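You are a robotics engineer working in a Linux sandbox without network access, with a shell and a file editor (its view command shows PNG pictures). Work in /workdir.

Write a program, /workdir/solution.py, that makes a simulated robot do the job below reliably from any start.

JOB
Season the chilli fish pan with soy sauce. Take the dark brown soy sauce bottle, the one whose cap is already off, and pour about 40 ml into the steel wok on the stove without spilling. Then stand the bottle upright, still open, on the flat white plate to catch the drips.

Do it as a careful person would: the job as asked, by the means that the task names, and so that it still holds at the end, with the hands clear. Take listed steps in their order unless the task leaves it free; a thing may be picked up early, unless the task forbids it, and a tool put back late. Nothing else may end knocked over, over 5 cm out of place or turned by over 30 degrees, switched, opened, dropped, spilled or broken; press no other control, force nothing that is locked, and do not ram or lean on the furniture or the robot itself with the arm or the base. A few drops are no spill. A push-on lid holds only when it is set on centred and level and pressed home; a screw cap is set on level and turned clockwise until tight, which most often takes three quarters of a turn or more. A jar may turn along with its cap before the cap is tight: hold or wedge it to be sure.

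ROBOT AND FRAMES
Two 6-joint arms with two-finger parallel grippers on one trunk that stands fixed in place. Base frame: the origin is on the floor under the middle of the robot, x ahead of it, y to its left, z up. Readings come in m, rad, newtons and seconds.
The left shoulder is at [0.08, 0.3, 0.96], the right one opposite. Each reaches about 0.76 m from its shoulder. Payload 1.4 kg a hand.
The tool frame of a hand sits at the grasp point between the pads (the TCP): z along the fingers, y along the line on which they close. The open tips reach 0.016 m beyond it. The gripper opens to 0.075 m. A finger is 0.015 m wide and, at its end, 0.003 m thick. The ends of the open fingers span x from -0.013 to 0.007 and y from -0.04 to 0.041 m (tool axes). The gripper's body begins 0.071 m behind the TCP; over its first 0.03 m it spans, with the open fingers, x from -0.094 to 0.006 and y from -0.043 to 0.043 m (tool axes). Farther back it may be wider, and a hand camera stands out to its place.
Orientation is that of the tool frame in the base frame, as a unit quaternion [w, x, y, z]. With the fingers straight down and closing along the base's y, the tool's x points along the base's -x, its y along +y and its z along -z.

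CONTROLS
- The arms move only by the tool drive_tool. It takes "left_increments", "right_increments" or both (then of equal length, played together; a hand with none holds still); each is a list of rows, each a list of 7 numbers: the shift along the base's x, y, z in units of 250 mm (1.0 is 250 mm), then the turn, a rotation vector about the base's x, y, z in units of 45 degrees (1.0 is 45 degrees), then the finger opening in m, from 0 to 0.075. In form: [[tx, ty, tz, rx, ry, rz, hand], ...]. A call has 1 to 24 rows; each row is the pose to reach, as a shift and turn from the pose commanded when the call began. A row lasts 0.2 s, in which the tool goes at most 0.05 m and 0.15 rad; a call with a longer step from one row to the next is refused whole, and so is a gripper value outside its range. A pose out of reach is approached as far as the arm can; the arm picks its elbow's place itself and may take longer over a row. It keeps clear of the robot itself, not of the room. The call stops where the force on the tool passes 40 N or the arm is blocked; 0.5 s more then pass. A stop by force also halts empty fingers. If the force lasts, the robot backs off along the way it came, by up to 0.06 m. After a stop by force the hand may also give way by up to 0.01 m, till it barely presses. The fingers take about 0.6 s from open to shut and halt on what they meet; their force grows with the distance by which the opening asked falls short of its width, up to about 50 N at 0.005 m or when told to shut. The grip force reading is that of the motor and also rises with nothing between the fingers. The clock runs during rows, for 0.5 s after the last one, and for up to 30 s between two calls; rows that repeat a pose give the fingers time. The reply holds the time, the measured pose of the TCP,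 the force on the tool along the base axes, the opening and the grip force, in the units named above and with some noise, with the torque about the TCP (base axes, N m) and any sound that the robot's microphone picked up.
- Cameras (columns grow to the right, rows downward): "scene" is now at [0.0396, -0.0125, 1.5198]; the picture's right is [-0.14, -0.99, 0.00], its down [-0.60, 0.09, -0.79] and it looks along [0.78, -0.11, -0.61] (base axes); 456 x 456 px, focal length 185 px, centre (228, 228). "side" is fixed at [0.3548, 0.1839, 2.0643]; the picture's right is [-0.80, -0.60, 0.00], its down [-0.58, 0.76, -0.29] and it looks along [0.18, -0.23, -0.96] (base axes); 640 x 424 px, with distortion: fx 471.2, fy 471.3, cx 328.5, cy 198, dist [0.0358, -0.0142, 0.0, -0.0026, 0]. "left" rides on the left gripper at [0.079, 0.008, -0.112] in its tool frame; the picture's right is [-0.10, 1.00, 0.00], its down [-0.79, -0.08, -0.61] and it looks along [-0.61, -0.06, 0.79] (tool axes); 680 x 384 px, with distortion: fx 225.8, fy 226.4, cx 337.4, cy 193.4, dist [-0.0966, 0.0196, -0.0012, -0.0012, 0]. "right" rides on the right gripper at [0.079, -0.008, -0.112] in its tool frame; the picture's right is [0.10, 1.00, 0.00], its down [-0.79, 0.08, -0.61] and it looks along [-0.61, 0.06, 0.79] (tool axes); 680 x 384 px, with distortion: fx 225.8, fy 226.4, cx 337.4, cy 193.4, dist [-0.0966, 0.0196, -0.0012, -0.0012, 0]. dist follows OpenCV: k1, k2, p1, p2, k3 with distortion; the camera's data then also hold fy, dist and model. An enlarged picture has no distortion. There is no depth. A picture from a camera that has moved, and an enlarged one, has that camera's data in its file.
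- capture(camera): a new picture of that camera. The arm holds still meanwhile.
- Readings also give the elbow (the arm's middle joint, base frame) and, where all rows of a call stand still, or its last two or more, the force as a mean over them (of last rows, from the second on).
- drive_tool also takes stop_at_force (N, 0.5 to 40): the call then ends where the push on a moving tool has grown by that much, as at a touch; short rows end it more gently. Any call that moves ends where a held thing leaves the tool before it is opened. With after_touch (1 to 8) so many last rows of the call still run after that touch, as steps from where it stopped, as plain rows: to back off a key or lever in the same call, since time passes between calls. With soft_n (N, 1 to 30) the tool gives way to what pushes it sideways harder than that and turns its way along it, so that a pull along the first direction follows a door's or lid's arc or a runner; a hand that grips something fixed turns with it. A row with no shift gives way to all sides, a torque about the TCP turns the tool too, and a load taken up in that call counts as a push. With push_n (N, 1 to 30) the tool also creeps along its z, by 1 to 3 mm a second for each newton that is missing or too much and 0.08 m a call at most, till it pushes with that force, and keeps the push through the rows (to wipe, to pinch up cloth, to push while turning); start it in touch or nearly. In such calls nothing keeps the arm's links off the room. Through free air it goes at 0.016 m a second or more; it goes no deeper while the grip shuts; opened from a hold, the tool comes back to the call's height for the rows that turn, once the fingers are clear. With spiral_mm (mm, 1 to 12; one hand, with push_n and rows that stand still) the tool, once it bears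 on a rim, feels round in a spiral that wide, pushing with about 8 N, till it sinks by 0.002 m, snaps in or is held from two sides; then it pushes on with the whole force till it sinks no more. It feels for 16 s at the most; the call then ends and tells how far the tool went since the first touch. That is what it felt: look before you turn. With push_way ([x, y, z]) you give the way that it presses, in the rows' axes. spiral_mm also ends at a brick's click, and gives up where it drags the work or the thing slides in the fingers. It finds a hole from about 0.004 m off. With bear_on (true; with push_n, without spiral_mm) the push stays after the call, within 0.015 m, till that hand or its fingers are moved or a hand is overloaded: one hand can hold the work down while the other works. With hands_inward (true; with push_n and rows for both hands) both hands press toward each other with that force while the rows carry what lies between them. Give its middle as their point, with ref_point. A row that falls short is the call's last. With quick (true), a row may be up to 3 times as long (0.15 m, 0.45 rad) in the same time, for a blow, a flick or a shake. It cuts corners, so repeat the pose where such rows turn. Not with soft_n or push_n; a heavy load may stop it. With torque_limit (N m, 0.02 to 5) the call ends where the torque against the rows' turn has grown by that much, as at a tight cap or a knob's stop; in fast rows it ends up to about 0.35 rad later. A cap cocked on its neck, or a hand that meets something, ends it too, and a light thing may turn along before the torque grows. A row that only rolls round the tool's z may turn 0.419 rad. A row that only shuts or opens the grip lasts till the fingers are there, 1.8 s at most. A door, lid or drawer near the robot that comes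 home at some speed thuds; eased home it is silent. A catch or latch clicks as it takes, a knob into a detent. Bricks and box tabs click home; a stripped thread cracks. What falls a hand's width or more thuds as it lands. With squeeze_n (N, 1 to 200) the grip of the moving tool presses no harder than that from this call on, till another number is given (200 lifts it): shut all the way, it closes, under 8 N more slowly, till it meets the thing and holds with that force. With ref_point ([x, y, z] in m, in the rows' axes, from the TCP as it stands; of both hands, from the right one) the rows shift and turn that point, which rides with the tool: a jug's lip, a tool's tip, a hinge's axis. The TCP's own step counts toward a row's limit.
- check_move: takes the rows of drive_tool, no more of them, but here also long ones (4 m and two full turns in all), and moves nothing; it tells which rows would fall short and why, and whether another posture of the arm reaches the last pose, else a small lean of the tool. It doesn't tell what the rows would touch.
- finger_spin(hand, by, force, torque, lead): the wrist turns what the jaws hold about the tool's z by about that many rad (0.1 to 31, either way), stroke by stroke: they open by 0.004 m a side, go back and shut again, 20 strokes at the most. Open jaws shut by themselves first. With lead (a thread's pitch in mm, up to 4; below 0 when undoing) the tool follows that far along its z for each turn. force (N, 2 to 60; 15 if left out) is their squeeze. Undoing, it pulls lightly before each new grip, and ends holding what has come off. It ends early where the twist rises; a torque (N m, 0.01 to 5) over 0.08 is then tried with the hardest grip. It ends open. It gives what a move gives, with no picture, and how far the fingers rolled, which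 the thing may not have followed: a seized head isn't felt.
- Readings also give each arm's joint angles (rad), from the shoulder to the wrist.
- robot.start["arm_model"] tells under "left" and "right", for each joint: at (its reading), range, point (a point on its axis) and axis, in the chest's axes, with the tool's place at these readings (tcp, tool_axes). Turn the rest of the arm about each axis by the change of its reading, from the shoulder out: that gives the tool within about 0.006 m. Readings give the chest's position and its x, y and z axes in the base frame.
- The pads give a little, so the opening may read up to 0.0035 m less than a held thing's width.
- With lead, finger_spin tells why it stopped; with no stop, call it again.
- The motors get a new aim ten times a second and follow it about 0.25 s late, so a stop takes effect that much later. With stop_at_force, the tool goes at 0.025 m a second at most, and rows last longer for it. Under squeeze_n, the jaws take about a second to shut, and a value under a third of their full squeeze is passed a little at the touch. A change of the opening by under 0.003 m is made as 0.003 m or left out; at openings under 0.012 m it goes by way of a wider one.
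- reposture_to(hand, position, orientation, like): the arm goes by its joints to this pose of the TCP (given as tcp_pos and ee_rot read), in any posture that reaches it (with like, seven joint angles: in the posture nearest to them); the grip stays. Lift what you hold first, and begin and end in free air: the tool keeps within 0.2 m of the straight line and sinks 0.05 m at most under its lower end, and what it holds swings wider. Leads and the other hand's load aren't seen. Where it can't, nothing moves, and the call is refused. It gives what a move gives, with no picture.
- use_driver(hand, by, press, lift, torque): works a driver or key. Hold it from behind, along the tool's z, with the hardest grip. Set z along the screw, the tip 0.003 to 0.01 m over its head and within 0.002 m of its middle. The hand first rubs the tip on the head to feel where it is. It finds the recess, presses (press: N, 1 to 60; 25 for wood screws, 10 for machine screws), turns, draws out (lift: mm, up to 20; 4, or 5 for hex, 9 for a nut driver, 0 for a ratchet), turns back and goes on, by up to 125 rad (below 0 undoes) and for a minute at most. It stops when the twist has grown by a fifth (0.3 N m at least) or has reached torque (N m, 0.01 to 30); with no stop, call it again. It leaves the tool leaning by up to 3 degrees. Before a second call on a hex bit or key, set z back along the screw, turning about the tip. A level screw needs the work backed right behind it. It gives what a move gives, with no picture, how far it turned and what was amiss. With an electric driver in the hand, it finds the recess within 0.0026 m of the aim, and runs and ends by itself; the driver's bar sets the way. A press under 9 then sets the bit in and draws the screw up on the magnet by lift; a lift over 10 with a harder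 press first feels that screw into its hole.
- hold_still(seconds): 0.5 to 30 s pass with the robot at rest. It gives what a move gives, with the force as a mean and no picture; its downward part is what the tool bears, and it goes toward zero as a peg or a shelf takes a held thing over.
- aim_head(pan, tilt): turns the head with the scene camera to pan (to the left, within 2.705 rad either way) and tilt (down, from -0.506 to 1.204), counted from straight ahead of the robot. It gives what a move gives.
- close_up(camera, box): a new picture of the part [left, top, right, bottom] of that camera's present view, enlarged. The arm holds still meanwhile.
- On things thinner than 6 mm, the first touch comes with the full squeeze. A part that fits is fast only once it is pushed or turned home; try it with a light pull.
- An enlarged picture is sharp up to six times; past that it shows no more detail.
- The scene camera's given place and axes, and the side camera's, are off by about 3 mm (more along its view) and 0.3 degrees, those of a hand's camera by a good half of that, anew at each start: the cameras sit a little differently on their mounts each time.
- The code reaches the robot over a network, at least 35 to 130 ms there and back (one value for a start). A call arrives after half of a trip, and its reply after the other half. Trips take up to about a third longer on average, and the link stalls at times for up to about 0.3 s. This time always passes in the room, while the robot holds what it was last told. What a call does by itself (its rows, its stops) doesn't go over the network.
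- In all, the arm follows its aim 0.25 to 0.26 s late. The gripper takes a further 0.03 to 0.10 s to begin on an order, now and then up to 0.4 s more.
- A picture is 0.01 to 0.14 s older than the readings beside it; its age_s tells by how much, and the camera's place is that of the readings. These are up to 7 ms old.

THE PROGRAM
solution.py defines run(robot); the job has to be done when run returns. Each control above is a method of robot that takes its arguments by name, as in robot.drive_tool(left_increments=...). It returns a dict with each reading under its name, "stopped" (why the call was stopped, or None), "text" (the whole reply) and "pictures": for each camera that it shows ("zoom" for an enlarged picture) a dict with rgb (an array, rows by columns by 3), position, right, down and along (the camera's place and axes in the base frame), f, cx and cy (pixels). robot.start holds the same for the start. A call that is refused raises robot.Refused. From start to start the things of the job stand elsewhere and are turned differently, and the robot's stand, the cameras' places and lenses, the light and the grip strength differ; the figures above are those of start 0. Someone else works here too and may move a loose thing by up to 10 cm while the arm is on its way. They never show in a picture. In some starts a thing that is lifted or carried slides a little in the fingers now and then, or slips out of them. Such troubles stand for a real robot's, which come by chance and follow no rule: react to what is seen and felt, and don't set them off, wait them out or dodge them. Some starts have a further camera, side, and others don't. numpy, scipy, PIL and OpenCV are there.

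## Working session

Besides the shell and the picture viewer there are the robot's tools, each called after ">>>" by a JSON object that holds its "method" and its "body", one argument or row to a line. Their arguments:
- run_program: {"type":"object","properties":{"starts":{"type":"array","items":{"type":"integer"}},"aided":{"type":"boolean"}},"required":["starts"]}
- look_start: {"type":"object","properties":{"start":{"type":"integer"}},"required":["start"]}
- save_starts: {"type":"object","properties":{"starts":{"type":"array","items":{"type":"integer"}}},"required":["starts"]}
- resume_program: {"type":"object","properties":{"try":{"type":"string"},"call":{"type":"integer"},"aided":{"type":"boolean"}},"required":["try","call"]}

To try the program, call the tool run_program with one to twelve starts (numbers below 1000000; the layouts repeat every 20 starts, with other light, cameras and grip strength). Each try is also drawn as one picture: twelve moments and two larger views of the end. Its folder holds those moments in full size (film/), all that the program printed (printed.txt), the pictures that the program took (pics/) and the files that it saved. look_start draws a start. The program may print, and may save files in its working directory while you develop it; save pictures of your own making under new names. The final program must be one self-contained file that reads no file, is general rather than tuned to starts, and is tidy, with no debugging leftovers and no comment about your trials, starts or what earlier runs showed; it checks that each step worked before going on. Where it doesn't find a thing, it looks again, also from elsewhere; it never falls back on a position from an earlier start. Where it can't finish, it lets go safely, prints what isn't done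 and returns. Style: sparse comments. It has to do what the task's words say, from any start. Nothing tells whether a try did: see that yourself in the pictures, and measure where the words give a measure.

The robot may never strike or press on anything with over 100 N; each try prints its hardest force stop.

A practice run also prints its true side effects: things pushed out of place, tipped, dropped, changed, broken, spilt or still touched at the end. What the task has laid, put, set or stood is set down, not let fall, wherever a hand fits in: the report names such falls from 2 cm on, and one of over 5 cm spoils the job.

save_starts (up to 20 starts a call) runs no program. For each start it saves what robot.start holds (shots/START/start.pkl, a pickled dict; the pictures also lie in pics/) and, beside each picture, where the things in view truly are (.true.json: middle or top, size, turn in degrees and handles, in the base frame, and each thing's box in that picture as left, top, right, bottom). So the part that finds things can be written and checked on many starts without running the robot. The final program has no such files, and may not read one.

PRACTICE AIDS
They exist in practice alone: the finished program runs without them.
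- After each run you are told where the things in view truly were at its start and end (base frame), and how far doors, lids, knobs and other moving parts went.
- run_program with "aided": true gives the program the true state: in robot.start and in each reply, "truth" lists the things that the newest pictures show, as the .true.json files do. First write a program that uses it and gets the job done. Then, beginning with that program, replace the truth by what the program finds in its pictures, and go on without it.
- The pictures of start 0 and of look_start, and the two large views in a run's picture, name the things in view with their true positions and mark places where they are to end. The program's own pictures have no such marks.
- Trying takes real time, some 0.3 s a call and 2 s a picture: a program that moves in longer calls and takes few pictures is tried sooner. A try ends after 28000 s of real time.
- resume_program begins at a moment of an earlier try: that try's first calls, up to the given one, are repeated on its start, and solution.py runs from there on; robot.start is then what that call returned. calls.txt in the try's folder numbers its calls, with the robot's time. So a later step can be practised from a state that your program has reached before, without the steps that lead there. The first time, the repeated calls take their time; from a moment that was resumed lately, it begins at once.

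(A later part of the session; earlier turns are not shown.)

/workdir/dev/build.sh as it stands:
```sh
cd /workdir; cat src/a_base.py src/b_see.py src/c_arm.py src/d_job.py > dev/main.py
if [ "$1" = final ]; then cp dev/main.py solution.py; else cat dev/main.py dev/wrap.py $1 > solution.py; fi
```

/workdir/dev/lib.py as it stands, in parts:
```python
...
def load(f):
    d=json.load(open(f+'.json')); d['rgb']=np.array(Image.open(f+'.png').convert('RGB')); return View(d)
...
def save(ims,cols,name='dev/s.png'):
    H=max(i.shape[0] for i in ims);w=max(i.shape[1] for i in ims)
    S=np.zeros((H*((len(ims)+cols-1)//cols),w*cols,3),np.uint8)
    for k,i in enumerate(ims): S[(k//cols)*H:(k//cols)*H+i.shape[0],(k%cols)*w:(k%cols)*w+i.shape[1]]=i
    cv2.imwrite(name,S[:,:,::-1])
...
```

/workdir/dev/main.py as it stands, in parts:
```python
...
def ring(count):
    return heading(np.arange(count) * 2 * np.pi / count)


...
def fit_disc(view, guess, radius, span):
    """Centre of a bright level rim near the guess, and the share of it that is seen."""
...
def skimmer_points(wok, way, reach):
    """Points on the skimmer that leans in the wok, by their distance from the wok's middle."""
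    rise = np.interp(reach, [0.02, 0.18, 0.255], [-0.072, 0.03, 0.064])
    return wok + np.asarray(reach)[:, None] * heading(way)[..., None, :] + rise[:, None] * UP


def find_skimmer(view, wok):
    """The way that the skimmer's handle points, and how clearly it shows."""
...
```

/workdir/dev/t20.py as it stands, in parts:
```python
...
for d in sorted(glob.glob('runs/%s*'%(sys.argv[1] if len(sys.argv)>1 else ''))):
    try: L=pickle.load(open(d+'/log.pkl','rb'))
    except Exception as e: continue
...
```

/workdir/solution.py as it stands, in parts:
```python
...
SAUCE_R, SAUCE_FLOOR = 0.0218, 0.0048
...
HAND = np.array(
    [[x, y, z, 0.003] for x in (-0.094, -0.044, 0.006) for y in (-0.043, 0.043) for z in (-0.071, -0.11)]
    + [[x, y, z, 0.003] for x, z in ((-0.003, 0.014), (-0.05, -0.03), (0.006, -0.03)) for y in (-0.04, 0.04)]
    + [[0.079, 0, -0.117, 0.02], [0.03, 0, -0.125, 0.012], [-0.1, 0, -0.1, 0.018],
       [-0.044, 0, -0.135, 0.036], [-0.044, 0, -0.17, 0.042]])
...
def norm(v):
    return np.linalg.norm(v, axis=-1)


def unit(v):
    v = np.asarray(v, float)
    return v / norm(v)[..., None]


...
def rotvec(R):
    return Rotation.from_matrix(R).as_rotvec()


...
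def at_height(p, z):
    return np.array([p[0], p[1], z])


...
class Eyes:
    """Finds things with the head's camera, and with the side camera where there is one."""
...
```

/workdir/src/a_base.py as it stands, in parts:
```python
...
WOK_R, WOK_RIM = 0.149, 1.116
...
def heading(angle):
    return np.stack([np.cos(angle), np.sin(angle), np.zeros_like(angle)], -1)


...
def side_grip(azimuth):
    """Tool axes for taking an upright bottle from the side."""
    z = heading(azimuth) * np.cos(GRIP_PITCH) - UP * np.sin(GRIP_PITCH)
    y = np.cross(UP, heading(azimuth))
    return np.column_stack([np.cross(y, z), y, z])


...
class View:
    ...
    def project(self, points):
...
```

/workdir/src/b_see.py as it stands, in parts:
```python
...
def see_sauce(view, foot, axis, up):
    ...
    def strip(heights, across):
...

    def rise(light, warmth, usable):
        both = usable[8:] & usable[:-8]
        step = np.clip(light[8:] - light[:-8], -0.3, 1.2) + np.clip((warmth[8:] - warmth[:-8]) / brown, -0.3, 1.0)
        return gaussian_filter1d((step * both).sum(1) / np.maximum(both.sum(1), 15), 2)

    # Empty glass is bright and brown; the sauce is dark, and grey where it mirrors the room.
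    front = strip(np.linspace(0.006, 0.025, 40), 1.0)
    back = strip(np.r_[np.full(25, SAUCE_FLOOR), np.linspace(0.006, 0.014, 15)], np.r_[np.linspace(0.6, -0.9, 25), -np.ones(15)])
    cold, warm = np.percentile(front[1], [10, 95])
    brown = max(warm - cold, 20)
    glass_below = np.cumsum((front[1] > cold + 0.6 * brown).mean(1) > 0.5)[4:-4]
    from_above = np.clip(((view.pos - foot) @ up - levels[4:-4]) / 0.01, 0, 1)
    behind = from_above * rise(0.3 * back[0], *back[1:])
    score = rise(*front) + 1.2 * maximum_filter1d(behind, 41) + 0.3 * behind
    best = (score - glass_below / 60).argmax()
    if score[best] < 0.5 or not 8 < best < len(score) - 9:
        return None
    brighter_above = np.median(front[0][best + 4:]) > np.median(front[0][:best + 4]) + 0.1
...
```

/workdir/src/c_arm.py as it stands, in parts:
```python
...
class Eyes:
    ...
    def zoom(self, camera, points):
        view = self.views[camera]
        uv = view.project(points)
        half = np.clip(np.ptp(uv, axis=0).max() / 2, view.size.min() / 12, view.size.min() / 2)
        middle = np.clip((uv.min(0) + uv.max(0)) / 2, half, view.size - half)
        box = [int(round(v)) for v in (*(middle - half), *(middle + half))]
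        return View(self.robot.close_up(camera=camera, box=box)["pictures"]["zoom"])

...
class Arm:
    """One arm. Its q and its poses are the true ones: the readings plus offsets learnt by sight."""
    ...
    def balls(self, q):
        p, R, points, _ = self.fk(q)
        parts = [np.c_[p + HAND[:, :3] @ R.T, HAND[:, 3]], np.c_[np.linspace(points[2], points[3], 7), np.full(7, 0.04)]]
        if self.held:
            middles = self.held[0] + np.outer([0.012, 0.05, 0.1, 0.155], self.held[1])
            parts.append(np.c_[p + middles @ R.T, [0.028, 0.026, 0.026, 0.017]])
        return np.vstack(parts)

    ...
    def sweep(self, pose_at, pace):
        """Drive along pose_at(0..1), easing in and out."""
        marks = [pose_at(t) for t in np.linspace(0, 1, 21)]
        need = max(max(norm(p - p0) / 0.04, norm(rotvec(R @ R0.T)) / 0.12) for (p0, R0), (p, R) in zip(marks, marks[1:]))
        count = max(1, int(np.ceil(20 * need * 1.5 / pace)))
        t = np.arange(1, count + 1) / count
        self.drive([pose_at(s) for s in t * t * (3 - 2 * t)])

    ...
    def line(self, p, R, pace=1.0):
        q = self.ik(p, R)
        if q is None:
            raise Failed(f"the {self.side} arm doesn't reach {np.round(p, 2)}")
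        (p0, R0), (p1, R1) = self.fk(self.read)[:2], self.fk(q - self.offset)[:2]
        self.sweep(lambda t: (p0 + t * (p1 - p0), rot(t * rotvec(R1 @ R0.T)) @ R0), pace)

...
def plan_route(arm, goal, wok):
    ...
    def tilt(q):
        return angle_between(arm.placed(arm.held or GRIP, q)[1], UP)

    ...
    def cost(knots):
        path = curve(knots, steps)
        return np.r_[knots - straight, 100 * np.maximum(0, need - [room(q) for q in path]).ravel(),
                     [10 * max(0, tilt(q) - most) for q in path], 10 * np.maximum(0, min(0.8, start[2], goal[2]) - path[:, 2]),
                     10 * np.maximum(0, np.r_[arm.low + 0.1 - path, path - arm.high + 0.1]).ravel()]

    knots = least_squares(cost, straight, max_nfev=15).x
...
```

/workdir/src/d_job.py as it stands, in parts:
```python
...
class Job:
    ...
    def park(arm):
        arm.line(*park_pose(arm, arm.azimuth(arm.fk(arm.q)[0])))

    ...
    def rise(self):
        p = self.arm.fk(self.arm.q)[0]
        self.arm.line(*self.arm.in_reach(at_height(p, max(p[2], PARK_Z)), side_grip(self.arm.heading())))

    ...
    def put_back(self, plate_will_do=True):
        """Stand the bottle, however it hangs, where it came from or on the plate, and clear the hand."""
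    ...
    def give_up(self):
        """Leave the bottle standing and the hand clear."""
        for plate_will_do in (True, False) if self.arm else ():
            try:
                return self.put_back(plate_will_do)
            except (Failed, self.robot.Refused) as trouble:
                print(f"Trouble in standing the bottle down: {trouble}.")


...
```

View /workdir/dev/s.png

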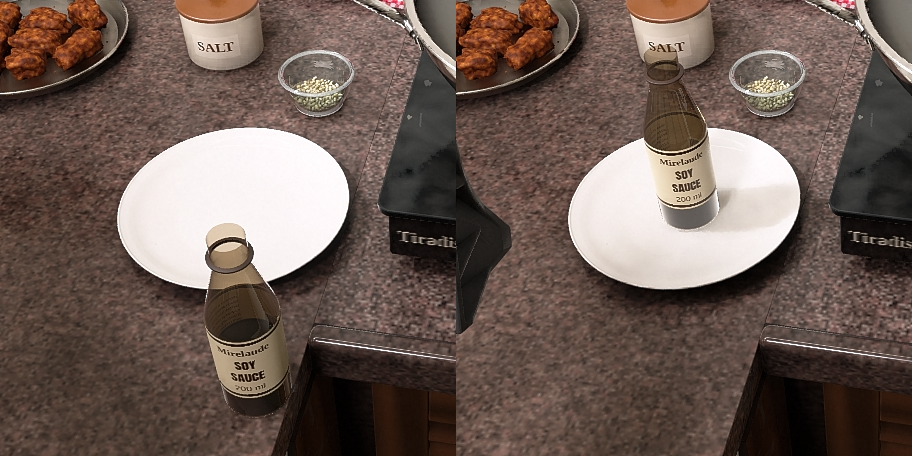

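```bash
cd /workdir && cat > dev/x_far.py <<'E'


# ---- pretend that the plate lies 4 cm farther out
_plate=Eyes.plate
def _p(self,near=None,thorough=True):
    r=_plate(self,near,thorough)
    if r is None: return r
    return r+0.04*unit(at_height(r-[0.06,0.3 if r[1]>0 else -0.3,0],0))
Eyes.plate=_p
E
sh dev/build.sh dev/x_far.py; cp solution.py dev/sol_far.py; python dev/t5.py | cut -c1-170
```

```text
0 left 1111 turn 0.0 0.0 [ 0.56  0.84  0.6   0.15  1.96 -1.5 ] r 0.116 dir -74 z 1.224 beta -0.1 cl 0.024 0.024 0.020 1.1s
1 left 1111 turn 0.0 0.0 [ 0.52  0.64  0.87  0.15  1.9  -1.5 ] r 0.082 dir -75 z 1.231 beta 3.7 cl 0.030 0.045 0.020 1.1s
2 left 1111 turn 0.0 0.0 [ 0.64  0.83  0.61  0.17  1.95 -1.5 ] r 0.106 dir -80 z 1.225 beta 0.8 cl 0.024 0.039 0.020 1.0s
3 left 1111 turn 0.0 0.0 [ 0.53  0.64  0.87  0.15  1.94 -1.5 ] r 0.082 dir -74 z 1.231 beta 3.7 cl 0.030 0.023 0.020 1.0s
4 left 1111 turn 0.0 0.0 [ 0.52  0.64  0.87  0.15  1.87 -1.5 ] r 0.082 dir -75 z 1.231 beta 3.7 cl 0.030 0.045 0.020 1.0s
5 left 1111 turn 0.0 0.0 [ 0.52  0.64  0.87  0.15  1.88 -1.5 ] r 0.082 dir -75 z 1.231 beta 3.7 cl 0.030 0.040 0.020 1.1s
6 right 1111 turn 0.0 -0.2 [-0.28 -0.22  1.94 -0.06  1.42  1.52] r 0.083 dir -101 z 1.223 beta 4.0 cl 0.031 0.028 0.020 0.9s
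7 right 1111 turn 0.0 -0.2 [-0.17 -0.14  1.88 -0.08  1.45  1.52] r 0.083 dir -99 z 1.223 beta 4.0 cl 0.032 0.038 0.020 0.8s
8 left 1111 turn 0.0 0.0 [ 0.6   0.76  0.69  0.2   1.98 -1.49] r 0.090 dir -78 z 1.229 beta 2.7 cl 0.028 0.044 0.020 1.0s
9 left 1111 turn 0.0 0.0 [ 0.43  0.62  0.92  0.13  2.16 -1.47] r 0.089 dir -107 z 1.223 beta 3.9 cl 0.031 0.038 0.020 0.9s
10 left 1111 turn 0.0 0.0 [ 0.52  0.64  0.87  0.15  1.89 -1.5 ] r 0.082 dir -75 z 1.231 beta 3.7 cl 0.030 0.045 0.020 1.0s
11 left 1111 turn 0.0 0.0 [ 0.53  0.64  0.87  0.15  1.95 -1.49] r 0.082 dir -74 z 1.231 beta 3.7 cl 0.030 0.045 0.020 1.0s
12 right 1111 turn 0.0 -0.2 [-0.17 -0.14  1.88 -0.08  1.45  1.52] r 0.083 dir -99 z 1.223 beta 4.0 cl 0.032 0.038 0.020 0.9s
13 left 1111 turn 0.0 0.0 [ 0.57  0.76  0.69  0.2   1.86 -1.5 ] r 0.089 dir -76 z 1.229 beta 2.7 cl 0.028 0.024 0.020 1.0s
14 left 1111 turn 0.0 0.0 [ 0.53  0.64  0.87  0.15  1.94 -1.5 ] r 0.082 dir -74 z 1.231 beta 3.7 cl 0.030 0.045 0.020 1.0s
15 left 1111 turn 0.0 0.0 [ 0.52  0.64  0.87  0.15  1.91 -1.5 ] r 0.082 dir -75 z 1.231 beta 3.7 cl 0.030 0.023 0.020 1.0s
16 right 1111 turn 0.0 -0.2 [-0.08 -0.04  1.79 -0.09  1.48  1.52] r 0.083 dir -98 z 1.223 beta 4.0 cl 0.032 0.038 0.020 0.9s
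17 right 1111 turn 0.0 -0.4 [-0.24  0.03  1.72 -0.09  1.43  1.52] r 0.083 dir -100 z 1.223 beta 4.0 cl 0.031 0.024 0.020 0.9s
18 left 1111 turn 0.0 0.0 [ 0.53  0.64  0.87  0.15  1.95 -1.49] r 0.082 dir -75 z 1.231 beta 3.7 cl 0.030 0.045 0.020 1.2s
19 left 1111 turn 0.0 0.0 [ 0.6   0.76  0.69  0.2   1.98 -1.49] r 0.090 dir -77 z 1.229 beta 2.7 cl 0.028 0.044 0.020 1.1s
[np.float64(95.9), np.float64(92.0), np.float64(87.4), np.float64(84.5), np.float64(80.5), np.float64(75.2), np.float64(72.8), np.float64(72.8)]
```

>>> {"method": "run_program", "body": {
  "starts": [36,22],
  "aided": true
}}

```text
start 36: the program ran to its end; ended at 130 s after 148 calls; force stops 0; side effects: none; picture: runs/011_start36/film.png
truly, at the start (base frame, m): soy sauce bottle middle [0.564, -0.063, 0.994], turned 65.0 degrees; steel kadai middle [0.503, -0.447, 1.076], turned -134.0 degrees; serving plate middle [0.678, -0.165, 0.92], turned -137.0 degrees; front left burner knob middle [0.389, -0.349, 0.954], turned to 0.0 degrees (shut 0.0, open 170.0); back left burner knob middle [0.295, -0.443, 0.954], turned to 0.0 degrees (shut 0.0, open 170.0); igniter button middle [0.448, -0.316, 0.951], slid to -0.0 (shut 0.0, open 0.006); steel skimmer middle [0.419, -0.44, 1.103], turned 173.0 degrees; large burner head middle [0.503, -0.447, 1.008], turned -60.0 degrees; pan support middle [0.503, -0.447, 1.012], turned -88.0 degrees; back right burner knob middle [0.201, -0.537, 0.954], turned to 0.0 degrees (shut 0.0, open 170.0); small burner head middle [0.278, -0.666, 1.008], turned -85.0 degrees; pan support middle [0.278, -0.666, 1.012], turned -86.0 degrees; gas stove middle [0.491, -0.648, 0.958], turned -135.0 degrees; front right burner knob middle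 [0.107, -0.631, 0.954], turned to 0.0 degrees (shut 0.0, open 170.0)
truly, at the end (base frame, m): soy sauce bottle middle [0.719, -0.156, 1.0], turned 51.0 degrees; steel kadai middle [0.503, -0.447, 1.076], turned -134.0 degrees; serving plate middle [0.678, -0.165, 0.92], turned -137.0 degrees; front left burner knob middle [0.389, -0.349, 0.954], turned to 0.0 degrees (shut 0.0, open 170.0); steel skimmer middle [0.419, -0.44, 1.103], turned 173.0 degrees; back left burner knob middle [0.295, -0.443, 0.954], turned to 0.0 degrees (shut 0.0, open 170.0); pan support middle [0.503, -0.447, 1.012], turned -88.0 degrees; back right burner knob middle [0.201, -0.537, 0.954], turned to 0.0 degrees (shut 0.0, open 170.0)
truly, parts that move: front left burner knob turns from 0 (shut) to 170 (open) degrees: 0 at the start, 0 to 0 on the way, 0 at the end; back left burner knob turns from 0 (shut) to 170 (open) degrees: 0 at the start, 0 to 0 on the way, 0 at the end; igniter button slides from 0 (shut) to 6 (open) mm: -0 at the start, -0 to -0 on the way, -0 at the end; back right burner knob turns from 0 (shut) to 170 (open) degrees: 0 at the start, 0 to 0 on the way, 0 at the end; front right burner knob turns from 0 (shut) to 170 (open) degrees: 0 at the start, 0 to 0 on the way, 0 at the end; top drawer unit drawer slides from 0 (shut) to 475 (open) mm: 0 at the start, 0 to 0 on the way, 0 at the end; second drawer unit drawer slides from 0 (shut) to 475 (open) mm: 0 at the start, 0 to 0 on the way, 0 at the end
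Poured 39 of 100 ml.
Done: the bottle stands open on the plate.

start 22: the program ran to its end; ended at 117 s after 133 calls; force stops 0; side effects: none; picture: runs/011_start22/film.png
truly, at the start (base frame, m): soy sauce bottle middle [0.406, 0.158, 0.994], turned 43.0 degrees; steel kadai middle [0.672, -0.16, 1.076], turned -89.0 degrees; serving plate middle [0.58, 0.139, 0.92], turned -171.0 degrees; back left burner knob middle [0.522, -0.305, 0.954], turned to 0.0 degrees (shut 0.0, open 170.0); front left burner knob middle [0.522, -0.172, 0.954], turned to 0.0 degrees (shut 0.0, open 170.0); back right burner knob middle [0.522, -0.438, 0.954], turned to 0.0 degrees (shut 0.0, open 170.0); tablespoon middle [0.48, 0.6, 0.919], turned -90.0 degrees; bottle cap middle [0.5, 0.4, 0.918], turned -90.0 degrees; igniter button middle [0.54, -0.107, 0.951], slid to -0.0 (shut 0.0, open 0.006); front right burner knob middle [0.522, -0.571, 0.954], turned to 0.0 degrees (shut 0.0, open 170.0); steel skimmer middle [0.608, -0.215, 1.103], turned -142.0 degrees; pan support middle [0.672, -0.16, 1.012], turned -43.0 degrees; large burner head middle [0.672, -0.16, 1.008], turned -15.0 degrees; pan support middle [0.667, -0.475, 1.012], turned -41.0 degrees; small burner head middle [0.667, -0.475, 1.008], turned -40.0 degrees; top drawer unit drawer middle [0.562, 0.335, 0.779], slid to 0.0 (shut 0.0, open 0.475)
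truly, at the end (base frame, m): soy sauce bottle middle [0.62, 0.126, 1.0], turned 54.0 degrees; steel kadai middle [0.672, -0.16, 1.076], turned -89.0 degrees; serving plate middle [0.58, 0.139, 0.92], turned -171.0 degrees; back left burner knob middle [0.522, -0.305, 0.954], turned to 0.0 degrees (shut 0.0, open 170.0); front left burner knob middle [0.522, -0.172, 0.954], turned to 0.0 degrees (shut 0.0, open 170.0); back right burner knob middle [0.522, -0.438, 0.954], turned to 0.0 degrees (shut 0.0, open 170.0); igniter button middle [0.54, -0.107, 0.951], slid to -0.0 (shut 0.0, open 0.006); front right burner knob middle [0.522, -0.571, 0.954], turned to 0.0 degrees (shut 0.0, open 170.0); steel skimmer middle [0.608, -0.215, 1.103], turned -142.0 degrees; pan support middle [0.672, -0.16, 1.012], turned -43.0 degrees; large burner head middle [0.672, -0.16, 1.008], turned -15.0 degrees; pan support middle [0.667, -0.475, 1.012], turned -41.0 degrees; small burner head middle [0.667, -0.475, 1.008], turned -40.0 degrees
truly, parts that move: back left burner knob turns from 0 (shut) to 170 (open) degrees: 0 at the start, 0 to 0 on the way, 0 at the end; front left burner knob turns from 0 (shut) to 170 (open) degrees: 0 at the start, 0 to 0 on the way, 0 at the end; back right burner knob turns from 0 (shut) to 170 (open) degrees: 0 at the start, 0 to 0 on the way, 0 at the end; igniter button slides from 0 (shut) to 6 (open) mm: -0 at the start, -0 to -0 on the way, -0 at the end; front right burner knob turns from 0 (shut) to 170 (open) degrees: 0 at the start, 0 to 0 on the way, 0 at the end; top drawer unit drawer slides from 0 (shut) to 475 (open) mm: 0 at the start, 0 to 0 on the way, 0 at the end
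Poured 38 of 116 ml.
Done: the bottle stands open on the plate.
```

```bash
cd /workdir && python - <<'E'
p='src/d_job.py'; s=open(p).read()
s=s.replace('''                return self.put_back(plate_will_do)
''','''                self.put_back(plate_will_do)
                return self.rise()
''')
open(p,'w').write(s)
E
sh dev/build.sh final; python - <<'E'
import ast,re,collections
src=open('/workdir/solution.py').read(); t=ast.parse(src)
names=collections.Counter(re.findall(r'[A-Za-z_][A-Za-z_0-9]*',src))
defs=set()
for n in ast.walk(t):
    if isinstance(n,(ast.FunctionDef,ast.ClassDef)): defs.add(n.name)
    if isinstance(n,ast.Name) and isinstance(n.ctx,ast.Store): defs.add(n.id)
    if isinstance(n,ast.Attribute) and isinstance(n.ctx,ast.Store): defs.add(n.attr)
    if isinstance(n,ast.alias): defs.add(n.asname or n.name)
    if isinstance(n,ast.arg): defs.add(n.arg)
print('once:',[d for d in defs if names[d]<2])
# unused locals
for f in ast.walk(t):
    if isinstance(f,ast.FunctionDef):
        st={n.id for n in ast.walk(f) if isinstance(n,ast.Name) and isinstance(n.ctx,ast.Store)}|{a.arg for a in f.args.args}
        ld={n.id for n in ast.walk(f) if isinstance(n,ast.Name) and isinstance(n.ctx,ast.Load)}
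        u=st-ld-{'_','self'}
        if u: print(f.name,u)
print(len(src.splitlines()), [ (i+1,len(l)) for i,l in enumerate(src.splitlines()) if len(l)>120])
E
sed -n '/^class Job/,/def check_grip/p' solution.py
```

```text
once: []
1054 [(373, 129), (545, 121), (608, 121), (712, 127)]
class Job:
    def __init__(self, robot):
        self.robot, self.eyes = robot, Eyes(robot)
        self.arm = self.bottle = self.plate = self.wok = None
        self.full, self.poured, self.on_plate = None, 0.0, False

    def run(self):
        self.survey()
        for _ in range(8):
            try:
                self.pick_up()
                if self.poured < ENOUGH_ML:
                    self.pour()
                self.stand_on_plate()
            except Slipped:
                print("The bottle slid in the fingers; taking it anew.")
                self.put_back()
            self.bottle = self.find(self.eyes.bottle, self.bottle, "the bottle standing")
            self.plate = self.find(self.eyes.plate, self.plate, "the plate")
            self.on_plate = self.lies_on_plate(self.bottle)
            if self.on_plate and self.poured >= ENOUGH_ML:
                return
        raise Failed("the bottle doesn't stay in the fingers")

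    def find(self, finder, near, name):
        """Look for a thing; if it doesn't show, swing the raised arm aside and look again."""
        found = finder(near)
        for swing in (0.3, -0.3) if self.arm else ():
            if found is None:
                change = swing * np.eye(6)[0]
                if self.wok is None or self.wok.clearance(self.arm.balls(self.arm.q + change)).min() > 0.03:
                    self.arm.turn_joints(change, 0.6)
                    found = finder(near)
                    self.arm.turn_joints(-change, 0.6)
        if found is None:
            raise Failed(f"I can't find {name}")
        return found

    def survey(self):
        arms = [Arm(self.robot, side) for side in ("left", "right")]
        self.bottle, self.plate, wok = self.eyes.bottle(), self.eyes.plate(), self.eyes.wok(thorough=False)
        if self.bottle is None or self.plate is None:
            for arm in arms:
                self.park(arm)
            self.bottle = self.find(self.eyes.bottle, self.bottle, "the bottle")
            self.plate = self.find(self.eyes.plate, self.plate, "the plate")
        goals = [(self.bottle, 0.0), (self.plate, 0.0)] + ([(wok.centre, 0.15)] if wok else [])
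        self.arm = min(arms, key=lambda arm: max(norm((p - arm.points[0])[:2]) - short for p, short in goals))
        self.park(self.arm)
        self.arm.line(*park_pose(self.arm, self.arm.azimuth(self.bottle)))
        self.wok = self.find(self.eyes.wok, wok and wok.centre, "the wok")

    @staticmethod
    def park(arm):
        arm.line(*park_pose(arm, arm.azimuth(arm.fk(arm.q)[0])))

    def back_off(self):
        """Draw the open fingers back from the bottle, and raise them."""
        p, R = self.arm.fk(self.arm.q)[0], side_grip(self.arm.heading())
        back = next((p - d * R[:, 2] for d in (STAND_OFF, 0.05) if self.arm.ik(p - d * R[:, 2], R) is not None), p)
        self.arm.line(back, R, 0.6)
        self.rise()

    def rise(self):
        p = self.arm.fk(self.arm.q)[0]
        self.arm.line(*self.arm.in_reach(at_height(p, max(p[2], PARK_Z)), side_grip(self.arm.heading())))

    def let_go(self):
        arm = self.arm
        arm.held = None
        arm.fingers(OPEN)
        if arm.placed(GRIP)[1][2] > 0.9:
            self.back_off()
            self.park(arm)
        else:
            arm.follow(plan_route(arm, arm.ik(*park_pose(arm, arm.azimuth(self.bottle))), self.wok), 0.6)

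    def sight_bottle(self, expected):
        """The bottle as the hand's camera sees it, in tool axes, or None."""
        view = self.arm.look()
        *pose, share = fit_bottle(view, *expected, 0.1)
        if share > 0.75:
            return pose
        return find_bottle(view, *expected, (0.035, 0.042, 0.045), (0.005, 0.0035, 0.0013), (-0.1, -0.033, 0.033, 0.1))

    def pick_up(self):
        arm = self.arm
        for _ in range(6):
            azimuth = best_azimuth(arm, GRIP, self.bottle, self.wok)
            if not self.come_over(azimuth):
                continue
            try:
                held = self.close_in(azimuth) and self.grasp()
            except Blocked:
                held = None
                self.rise()
            if held:
                arm.take(held)
                self.on_plate = False
                return arm.line(*carry_pose(arm, held, arm.placed(held)[0], azimuth, -UP), 0.5)
            self.back_off()
            self.bottle = self.find(self.eyes.bottle, self.bottle, "the bottle")
        raise Failed("I can't get hold of the bottle")

    def come_over(self, azimuth):
        """Bring the hand above the place from which it closes in; tells whether the bottle has stayed put."""
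        p, R = upright_pose(GRIP, self.bottle, azimuth)
        before, over = self.bottle, p - STAND_OFF * R[:, 2]
        self.arm.line(*self.arm.in_reach(at_height(over, PARK_Z), R))
        self.bottle = self.find(self.eyes.bottle, before, "the bottle")
        if norm(self.bottle - before) < 0.015:
            self.arm.line(at_height(over, OVER_Z), R)
            seen = self.eyes.bottle(self.bottle, thorough=False)
            if seen is None:
                self.rise()
                seen = self.find(self.eyes.bottle, self.bottle, "the bottle")
            self.bottle = seen
        return norm(self.bottle - before) < 0.015

    def grasp(self):
        """Shut the fingers; gives the bottle as it sits in them, or opens them again."""
        self.arm.fingers(0.0)
        if 0.045 < self.arm.gap < 0.056 and (held := self.sight_bottle(GRIP)):
            return held
        self.arm.fingers(OPEN)

    def close_in(self, azimuth):
        """Bring the open fingers round the bottle, steering by the hand's camera."""
        arm, foot = self.arm, self.bottle
        if norm((foot - self.plate)[:2]) < PLATE_R:
            self.bottle = at_height(foot, PLATE_FLOOR)
        for stand_off, tolerance in ((STAND_OFF, 0.015), (0.04, 0.008), (0.0, 0.004)):
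            for _ in range(3):
                p, R = upright_pose(GRIP, foot, azimuth)
                arm.line(p - stand_off * R[:, 2], R, 0.6)
                seen = self.sight_bottle(arm.in_tool(foot, UP))
                if seen is None or norm((arm.placed(seen)[0] - self.bottle)[:2]) > 0.03:
                    return False
                arm.learn(seen, self.bottle)
                foot = arm.placed(seen)[0]
                error = seen[0] + GRIP_H * (seen[1] - GRIP[1]) - GRIP[0] - [0, 0, stand_off]
                if norm(error * [0.6, 1, 0.6]) < tolerance:
                    break
        return norm(error * [0.6, 1, 0.6]) < 0.009

    def check_grip(self, for_pouring=False):
```

```bash
cd /workdir && python - <<'E'
import pickle,glob
for d in sorted(glob.glob('runs/01[01]*')):
    L=pickle.load(open(d+'/log.pkl','rb'))['log']
    print(d,[ (e['call'],'rise' in e['stack']) for e in L if 'call' in e and 'come_over' in e['stack']][-6:])
def sub(p,a,b):
    s=open(p).read(); assert a in s,a; open(p,'w').write(s.replace(a,b))
sub('src/b_see.py','''    back = strip(np.r_[np.full(25, SAUCE_FLOOR), np.linspace(0.006, 0.014, 15)], np.r_[np.linspace(0.6, -0.9, 25), -np.ones(15)])
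''','''    back = strip(np.r_[np.full(25, SAUCE_FLOOR), np.linspace(0.006, 0.014, 15)],
                 np.r_[np.linspace(0.6, -0.9, 25), -np.ones(15)])
''')
sub('src/c_arm.py','''        parts = [np.c_[p + HAND[:, :3] @ R.T, HAND[:, 3]], np.c_[np.linspace(points[2], points[3], 7), np.full(7, 0.04)]]
''','''        forearm = np.c_[np.linspace(points[2], points[3], 7), np.full(7, 0.04)]
        parts = [np.c_[p + HAND[:, :3] @ R.T, HAND[:, 3]], forearm]
''')
sub('src/c_arm.py','''        need = max(max(norm(p - p0) / 0.04, norm(rotvec(R @ R0.T)) / 0.12) for (p0, R0), (p, R) in zip(marks, marks[1:]))
''','''        need = max(max(norm(p - p0) / 0.04, norm(rotvec(R @ R0.T)) / 0.12)
                   for (p0, R0), (p, R) in zip(marks, marks[1:]))
''')
sub('src/c_arm.py','''                     [10 * max(0, tilt(q) - most) for q in path], 10 * np.maximum(0, min(0.8, start[2], goal[2]) - path[:, 2]),
''','''                     [10 * max(0, tilt(q) - most) for q in path],
                     10 * np.maximum(0, min(0.8, start[2], goal[2]) - path[:, 2]),
''')
E
sh dev/build.sh final; awk 'length>120' solution.py; grep -n "#" solution.py; tail -25 solution.py; md5sum solution.py
```

```text
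runs/010_start21 [('drive_tool', False), ('close_up', False), ('drive_tool', False), ('close_up', False), ('drive_tool', False), ('close_up', False)]
runs/010_start27 [('capture', False), ('close_up', False), ('drive_tool', False), ('close_up', False), ('drive_tool', False), ('close_up', False)]
runs/010_start29 [('drive_tool', False), ('close_up', False), ('drive_tool', False), ('close_up', False), ('drive_tool', False), ('close_up', False)]
runs/010_start32 [('drive_tool', False), ('close_up', False), ('drive_tool', False), ('close_up', False), ('drive_tool', False), ('close_up', False)]
runs/011_start22 [('drive_tool', False), ('close_up', False), ('drive_tool', False), ('close_up', False)]
runs/011_start36 [('close_up', False), ('close_up', False), ('close_up', False), ('close_up', False), ('drive_tool', True), ('close_up', False)]
11:# Sizes and heights of the things, in m; heights on the bottle count from its foot.
25:# Balls (x, y, z, radius) that outline the hand, its camera and the wrist, in tool axes.
45:# ---------------------------------------------------------------- geometry
93:# The bottle's foot and axis in tool axes, as it is meant to sit in the hand.
97:# ---------------------------------------------------------------- pictures
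161:# ---------------------------------------------------------------- plate and wok
222:# ---------------------------------------------------------------- bottle
331:# ---------------------------------------------------------------- sauce
371:    # Empty glass is bright and brown; the sauce is dark, and grey where it mirrors the room.
387:# ---------------------------------------------------------------- looking round
471:# ---------------------------------------------------------------- arm
583:            # The gap tells how far up the shoulder or neck the fingers now are.
636:# ---------------------------------------------------------------- planning
723:# ---------------------------------------------------------------- the job
874:            # The pads fix the bottle between them, so only a slide in their plane is taken over.
        return norm((spot - self.plate)[:2]) < FLAT_R - BOTTLE_R + 0.01

    def plate_covers(self, spot):
        self.plate = self.find(self.eyes.plate, self.plate, "the plate")
        return norm((self.plate - spot)[:2]) < PLATE_R + 0.04

    def give_up(self):
        """Leave the bottle standing and the hand clear."""
        for plate_will_do in (True, False) if self.arm else ():
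            try:
                self.put_back(plate_will_do)
                return self.rise()
            except (Failed, self.robot.Refused) as trouble:
                print(f"Trouble in standing the bottle down: {trouble}.")


def run(robot):
    job = Job(robot)
    try:
        job.run()
        print("Done: the bottle stands open on the plate.")
    except (Failed, robot.Refused) as trouble:
        job.give_up()
        print(f"Not done: {trouble}. Poured {job.poured:.0f} of {DOSE_ML:.0f} ml;",
              "the bottle is on the plate." if job.on_plate else "the bottle is not on the plate.")
914fb02de5a38dc615fc7a13b8e694f6  solution.py
```

```bash
cd /workdir && python - <<'E'
import pickle,glob,numpy as np
bad=[];low=[]
for d in sorted(glob.glob('runs/0*')):
    try: L=pickle.load(open(d+'/log.pkl','rb'))
    except Exception: continue
    if not isinstance(L,dict) or not L['start'].get('truth'): continue
    T={}
    for t in [L['start']['truth']]+[e['reply'].get('truth') or [] for e in L['log'] if 'call' in e]:
        for th in t: T.setdefault(th['name'],np.array(th['centre']))
    for e in L['log']:
        if e.get('fn')=='fit_disc':
            c,s=e['out']; k='serving plate' if c[2]<1 else 'steel kadai'
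            err=np.linalg.norm((c-T[k])[:2])
            (bad if err>0.03 else low).append((round(float(s),2),d[5:],e['n'],k[:7],c.round(2).tolist()))
print(len(bad),sorted(bad)[::-1][:8]); print(len(low),sorted(low)[:14])
E
```

```text
65 [(0.31, '008_start12', 6, 'steel k', [0.2, -0.49, 1.12]), (0.28, '007_start3', 165, 'serving', [0.79, 0.6, 0.93]), (0.27, '008_start6', 8, 'steel k', [0.38, -0.51, 1.12]), (0.27, '007_start3', 142, 'serving', [0.81, 0.61, 0.93]), (0.26, '010_start32', 6, 'steel k', [0.2, -0.5, 1.12]), (0.26, '007_start3', 148, 'serving', [0.7, 0.75, 0.93]), (0.25, '010_start27', 6, 'steel k', [0.17, -0.46, 1.12]), (0.24, '009_start18', 53, 'serving', [0.72, 0.82, 0.93])]
228 [(0.29, '009_start17', 25, 'steel k', [0.51, -0.52, 1.12]), (0.33, '009_start18', 55, 'serving', [0.6, 0.27, 0.93]), (0.37, '009_start18', 50, 'serving', [0.6, 0.27, 0.93]), (0.39, '009_start16', 25, 'steel k', [0.51, -0.45, 1.12]), (0.42, '008_start12', 27, 'steel k', [0.47, -0.48, 1.12]), (0.43, '005_start7', 28, 'steel k', [0.48, -0.48, 1.12]), (0.43, '008_start6', 34, 'steel k', [0.44, -0.52, 1.12]), (0.44, '007_start7', 26, 'steel k', [0.48, -0.48, 1.12]), (0.44, '008_start6', 6, 'steel k', [0.44, -0.52, 1.12]), (0.44, '008_start6', 7, 'steel k', [0.44, -0.52, 1.12]), (0.44, '010_start32', 132, 'steel k', [0.47, -0.48, 1.12]), (0.45, '009_start17', 9, 'steel k', [0.51, -0.52, 1.12]), (0.47, '007_start7', 10, 'steel k', [0.48, -0.48, 1.12]), (0.47, '011_start36', 35, 'steel k', [0.5, -0.45, 1.12])]
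```

```bash
cd /workdir && cat dev/lib.py | head -30; python - <<'E'
import pickle,glob,numpy as np
for d in sorted(glob.glob('runs/0*')):
    try: L=pickle.load(open(d+'/log.pkl','rb'))
    except Exception: continue
    if not isinstance(L,dict): continue
    if int(d.split('start')[1])%20 not in (6,7,12,16,17): continue
    print(d,[(e['n'],round(float(e['out'][1]),2)) for e in L['log'] if (e.get('fn')=='fit_disc' and e['out'][0][2]>1) or e.get('fn')=='find_skimmer'])
E
```

```text
exec(open('/workdir/dev/main.py').read())
import json,time,glob,pickle,sys
from PIL import Image
np.set_printoptions(precision=4,suppress=True,linewidth=170)
def load(f):
    d=json.load(open(f+'.json')); d['rgb']=np.array(Image.open(f+'.png').convert('RGB')); return View(d)
def truth(s): return {t['name']:t for c in ('scene','side') for t in json.load(open(f'shots/{s}/pics/000_{c}.true.json'))['things']}
def save(ims,cols,name='dev/s.png'):
    H=max(i.shape[0] for i in ims);w=max(i.shape[1] for i in ims)
    S=np.zeros((H*((len(ims)+cols-1)//cols),w*cols,3),np.uint8)
    for k,i in enumerate(ims): S[(k//cols)*H:(k//cols)*H+i.shape[0],(k%cols)*w:(k%cols)*w+i.shape[1]]=i
    cv2.imwrite(name,S[:,:,::-1])
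class Stub:
    def __init__(s,start): s.start=start
runs/005_start7 [(6, 0.22), (7, 0.55), (7, 0.19), (10, 0.5), (10, 0.15), (28, 0.43), (28, 0.14)]
runs/007_start7 [(6, 0.22), (7, 0.55), (7, 0.19), (10, 0.47), (10, 0.15), (26, 0.44), (26, 0.14)]
runs/008_start12 [(6, 0.31), (7, 0.12), (8, 0.6), (8, 0.23), (11, 0.57), (11, 0.14), (27, 0.42), (27, 0.16)]
runs/008_start6 [(6, 0.44), (6, 0.11), (7, 0.44), (7, 0.1), (8, 0.27), (9, 0.05), (13, 0.11), (14, 0.07), (15, 0.18), (16, 0.07), (18, 0.94), (18, 0.21), (34, 0.43), (34, 0.21)]
runs/009_start16 [(6, 0.16), (7, 0.55), (7, 0.21), (10, 0.49), (10, 0.19), (25, 0.39), (27, 0.2), (28, 0.2), (29, 0.12), (30, 0.21)]
runs/009_start17 [(6, 0.68), (6, 0.17), (9, 0.45), (9, 0.13), (25, 0.29), (27, 0.19), (28, 0.22), (29, 0.14), (30, 0.13)]
runs/010_start27 [(6, 0.25), (7, 0.58), (7, 0.19), (10, 0.49), (10, 0.16), (42, 0.52), (42, 0.15)]
runs/010_start32 [(6, 0.26), (7, 0.11), (8, 0.09), (9, 0.07), (13, 0.09), (14, 0.08), (15, 0.08), (16, 0.11), (18, 0.93), (18, 0.2), (132, 0.44), (132, 0.15)]
runs/011_start36 [(6, 0.59), (6, 0.2), (9, 0.55), (9, 0.18), (35, 0.47), (35, 0.14)]
```

```bash
cd /workdir && cat > dev/t22.py <<'E'
exec(open('dev/lib.py').read())
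ims=[]
for a in sys.argv[1:]:
    d,n=a.split(':'); n=int(n)
    L=pickle.load(open(f'runs/{d}/log.pkl','rb'))['log']
    c=[e['out'][0] for e in L if e.get('fn')=='fit_disc' and e['n']==n][0]
    fs=sorted(glob.glob(f'runs/{d}/pics/*zoom.png'))
    k=sum(1 for e in L if e.get('call')=='close_up' and e['n']<=n)
    v=load(fs[k-1][:-4]); im=v.img.astype(np.uint8).copy()
    way,s=find_skimmer(v,c)
    for p in v.project(c+WOK_R*ring(40)): cv2.circle(im,tuple(int(x) for x in p),1,(255,0,0),-1)
    for p in v.project(skimmer_points(c,way,np.linspace(0.05,0.23,5))): cv2.circle(im,tuple(int(x) for x in p),2,(0,255,0),-1)
    cv2.putText(im,f'{a} {s:.2f}',(5,20),0,0.6,(255,255,0),2); ims.append(cv2.resize(im,(456,456)))
save(ims,3)
E
python dev/t22.py 009_start17:9 008_start12:11 007_start7:10
```

```text
(no output)
```

View /workdir/dev/s.png

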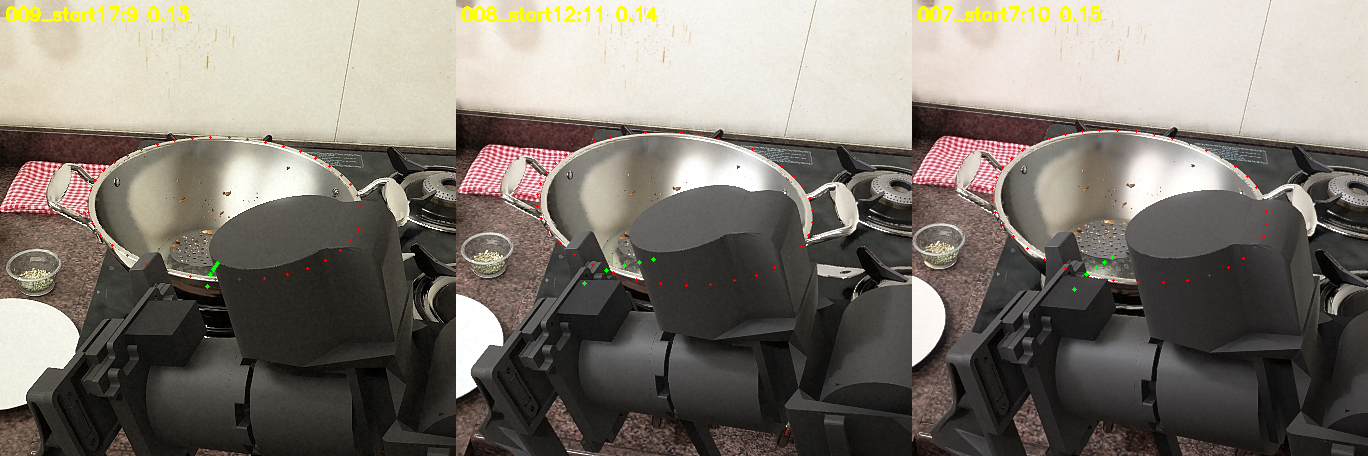

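```bash
cd /workdir && ls runs/01*/pics/000_side.png; python - <<'E'
import pickle,glob,numpy as np
for d in sorted(glob.glob('runs/0*')):
    try: L=pickle.load(open(d+'/log.pkl','rb'))
    except Exception: continue
    if not isinstance(L,dict) or not L['start'].get('truth'): continue
    T={}
    for t in [L['start']['truth']]+[e['reply'].get('truth') or [] for e in L['log'] if 'call' in e]:
        for th in t: T.setdefault(th['name'],th)
    o=[];c=None
    for e in L['log']:
        if e.get('fn')=='fit_disc': c=e['out']
        if e.get('fn')=='find_skimmer': o.append('n%d %.2f e%d w%d %.2f'%(e['n'],c[1],1000*np.linalg.norm(c[0][:2]-T['steel kadai']['centre'][:2]),(np.degrees(e['out'][0])-T['steel skimmer']['yaw']+180)%360-180,e['out'][1]))
    print(d[5:],' | '.join(o))
E
cat > dev/x_look.py <<'E'


def _run(robot):
    job=Job(robot); arm=job.arm=Arm(robot,'right'); job.park(arm)
    w=[t for t in robot.start['truth'] if t['name']=='steel kadai'][0]['centre']; w=at_height(w,WOK_RIM)
    for az,r,z in ((0.75,.25,1.17),(1.05,.25,1.17),(1.3,.25,1.17),(1.05,.33,1.15),(1.3,.33,1.15)):
        arm.line(at_height(arm.points[0]+r*heading(az),z),side_grip(az))
        v=job.eyes.zoom('scene',w+0.25*ring(8)); c,s=fit_disc(v,w,WOK_R,0.08); print(az,r,z,c.round(3),s,np.round(find_skimmer(v,c),2))
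E
sh dev/build.sh dev/x_look.py
```

```text
runs/010_start21/pics/000_side.png
runs/010_start27/pics/000_side.png
runs/010_start29/pics/000_side.png
runs/010_start32/pics/000_side.png
runs/011_start22/pics/000_side.png
runs/011_start36/pics/000_side.png
005_start1 n6 0.78 e6 w-5 0.17 | n9 0.77 e6 w-5 0.16 | n25 0.68 e6 w-2 0.17
005_start7 n7 0.55 e9 w-42 0.19 | n10 0.50 e9 w-47 0.15 | n28 0.43 e7 w-32 0.14
006_start1 n6 0.78 e6 w-5 0.17 | n9 0.79 e6 w-5 0.17 | n25 0.67 e6 w-2 0.18
007_start10 n6 0.62 e5 w6 0.15 | n9 0.64 e5 w5 0.16 | n27 0.58 e4 w5 0.16
007_start14 n6 0.73 e3 w-5 0.16 | n9 0.76 e3 w6 0.16 | n25 0.57 e4 w-3 0.17
007_start3 n6 0.67 e0 w-3 0.16 | n9 0.68 e0 w6 0.15 | n27 0.55 e0 w0 0.16
007_start7 n7 0.55 e9 w-42 0.19 | n10 0.47 e9 w-45 0.15 | n26 0.44 e8 w-43 0.14
008_start0 n6 0.67 e8 w0 0.17 | n9 0.66 e8 w8 0.16 | n27 0.53 e9 w8 0.17
008_start11 n6 0.81 e2 w-4 0.17 | n9 0.81 e2 w1 0.16 | n27 0.67 e2 w-1 0.17
008_start12 n8 0.60 e3 w-35 0.23 | n11 0.57 e3 w-53 0.14 | n27 0.42 e4 w-39 0.16
008_start13 n6 0.74 e6 w-5 0.19 | n9 0.74 e6 w-5 0.19 | n27 0.57 e6 w-5 0.19
008_start2 n6 0.87 e4 w-4 0.19 | n9 0.88 e3 w-4 0.20 | n27 0.62 e5 w-5 0.19
008_start4 n6 0.82 e5 w0 0.18 | n9 0.81 e5 w0 0.18 | n27 0.62 e5 w-3 0.19
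008_start5 n6 0.80 e3 w-3 0.18 | n9 0.81 e3 w-3 0.18 | n44 0.65 e4 w-3 0.17
008_start6 n6 0.44 e9 w32 0.11 | n7 0.44 e9 w32 0.10 | n18 0.94 e6 w1 0.21 | n34 0.43 e6 w-43 0.21
008_start8 n6 0.72 e3 w-5 0.20 | n9 0.72 e3 w-5 0.20 | n27 0.61 e4 w-4 0.20
008_start9 n6 0.70 e1 w7 0.15 | n9 0.73 e1 w0 0.16 | n42 0.69 e1 w7 0.17
009_start11 n6 0.81 e2 w-4 0.17 | n9 0.82 e2 w1 0.16 | n26 0.68 e2 w-1 0.18
009_start15 n6 0.69 e7 w7 0.16 | n9 0.72 e7 w7 0.16 | n24 0.55 e7 w-3 0.18
009_start16 n7 0.55 e7 w-38 0.21 | n10 0.49 e7 w-37 0.19
009_start17 n6 0.68 e8 w-2 0.17 | n9 0.45 e9 w-39 0.13
009_start18 n6 0.76 e13 w-4 0.16 | n9 0.78 e13 w-4 0.16 | n47 0.68 e12 w-4 0.17 | n94 0.65 e12 w-3 0.17
009_start19 n6 0.78 e2 w0 0.18 | n9 0.74 e2 w-5 0.18 | n26 0.62 e2 w-4 0.19
009_start20 n6 0.62 e2 w-45 0.16 | n9 0.65 e2 w0 0.15 | n26 0.53 e2 w-1 0.17
009_start5 n6 0.80 e3 w-3 0.18 | n9 0.79 e3 w-3 0.17 | n49 0.67 e4 w-2 0.17
010_start21 n6 0.78 e7 w-3 0.17 | n9 0.75 e7 w-2 0.16 | n57 0.65 e6 w-3 0.17
010_start27 n7 0.58 e6 w-43 0.19 | n10 0.49 e6 w-54 0.16 | n42 0.52 e6 w-35 0.15
010_start29 n6 0.74 e3 w7 0.16 | n9 0.72 e3 w7 0.16 | n40 0.69 e3 w7 0.17
010_start32 n18 0.93 e1 w0 0.20 | n132 0.44 e1 w-34 0.15
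011_start22 n6 0.85 e4 w-3 0.19 | n9 0.82 e5 w-4 0.18 | n26 0.65 e4 w-4 0.18
011_start36 n6 0.59 e1 w-29 0.20 | n9 0.55 e1 w-43 0.18 | n35 0.47 e0 w-29 0.14
```

>>> {"method": "run_program", "body": {
  "starts": [26],
  "aided": true
}}

```text
start 26: the program ran to its end; ended at 12 s after 11 calls; force stops 0; side effects: none; picture: runs/012_start26/film.png
truly, at the start (base frame, m): soy sauce bottle middle [0.502, -0.093, 0.994], turned -111.0 degrees; steel kadai middle [0.433, -0.518, 1.076], turned -134.0 degrees; serving plate middle [0.551, -0.26, 0.92], turned -45.0 degrees; igniter button middle [0.377, -0.387, 0.951], slid to -0.0 (shut 0.0, open 0.006); front left burner knob middle [0.318, -0.42, 0.954], turned to 0.0 degrees (shut 0.0, open 170.0); steel skimmer middle [0.348, -0.511, 1.103], turned 173.0 degrees; large burner head middle [0.433, -0.518, 1.008], turned -60.0 degrees; pan support middle [0.433, -0.518, 1.012], turned -88.0 degrees; back left burner knob middle [0.224, -0.514, 0.954], turned to 0.0 degrees (shut 0.0, open 170.0); chopped garlic bowl middle [0.672, -0.396, 0.929], turned -135.0 degrees; back right burner knob middle [0.13, -0.608, 0.954], turned to 0.0 degrees (shut 0.0, open 170.0); salt pot lid middle [0.806, -0.361, 0.984], turned -135.0 degrees; gas stove middle [0.42, -0.719, 0.958], turned -135.0 degrees; salt pot middle [0.806, -0.361, 0.941], turned -127.0 degrees; bottle cap middle [0.707, 0.0, 0.918], turned -135.0 degrees
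truly, at the end (base frame, m): soy sauce bottle middle [0.502, -0.093, 0.994], turned -111.0 degrees; steel kadai middle [0.433, -0.518, 1.076], turned -134.0 degrees; serving plate middle [0.551, -0.26, 0.92], turned -45.0 degrees
truly, parts that move: igniter button slides from 0 (shut) to 6 (open) mm: -0 at the start, -0 to -0 on the way, -0 at the end; front left burner knob turns from 0 (shut) to 170 (open) degrees: 0 at the start, 0 to 0 on the way, 0 at the end; back left burner knob turns from 0 (shut) to 170 (open) degrees: 0 at the start, 0 to 0 on the way, 0 at the end; back right burner knob turns from 0 (shut) to 170 (open) degrees: 0 at the start, 0 to 0 on the way, 0 at the end
0.75 0.25 1.17 [ 0.437 -0.52   1.116] 0.55 [3.09 0.12]
1.05 0.25 1.17 [ 0.437 -0.52   1.116] 0.6 [2.91 0.17]
1.3 0.25 1.17 [ 0.437 -0.52   1.116] 0.7 [2.91 0.17]
1.05 0.33 1.15 [ 0.437 -0.52   1.116] 0.725 [2.91 0.17]
1.3 0.33 1.15 [ 0.437 -0.52   1.116] 0.7166666666666667 [2.98 0.17]
```

```bash
cd /workdir && python - <<'E'
exec(open('dev/lib.py').read())
ims=[np.array(Image.open(f).convert('RGB').resize((380,380))) for f in sorted(glob.glob('runs/012_start26/pics/*zoom.png'))]
ims.append(np.array(Image.open('runs/012_start26/pics/000_scene.png').convert('RGB').resize((380,380))))
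save(ims,3)
E
python - <<'E'
import json,glob
for s in (6,7,12,16,17,0,9):
    import pickle
    st=pickle.load(open(f'/workdir/shots/{s}/start.pkl','rb')); print(s,st['left_tcp_pos'],st['right_tcp_pos'],st['head pan, tilt'])
E
```

```text
6 [0.3056, 0.302, 1.0328] [0.3978, -0.2975, 1.0357] [-0.658, 0.675]
7 [0.3074, 0.3009, 1.033] [0.3072, -0.2987, 1.0346] [-0.555, 0.616]
12 [0.3058, 0.3004, 1.0308] [0.3071, -0.2973, 1.0347] [-0.602, 0.726]
16 [0.306, 0.3, 1.0314] [0.3069, -0.298, 1.0349] [-0.499, 0.791]
17 [0.3972, 0.3001, 0.8844] [0.2985, -0.2445, 0.8841] [-0.668, 0.719]
0 [0.3097, 0.2975, 0.8861] [0.3976, -0.2977, 0.8839] [-0.145, 0.658]
9 [0.2411, 0.4668, 1.0333] [0.3071, -0.3006, 0.8843] [0.117, 0.703]
```

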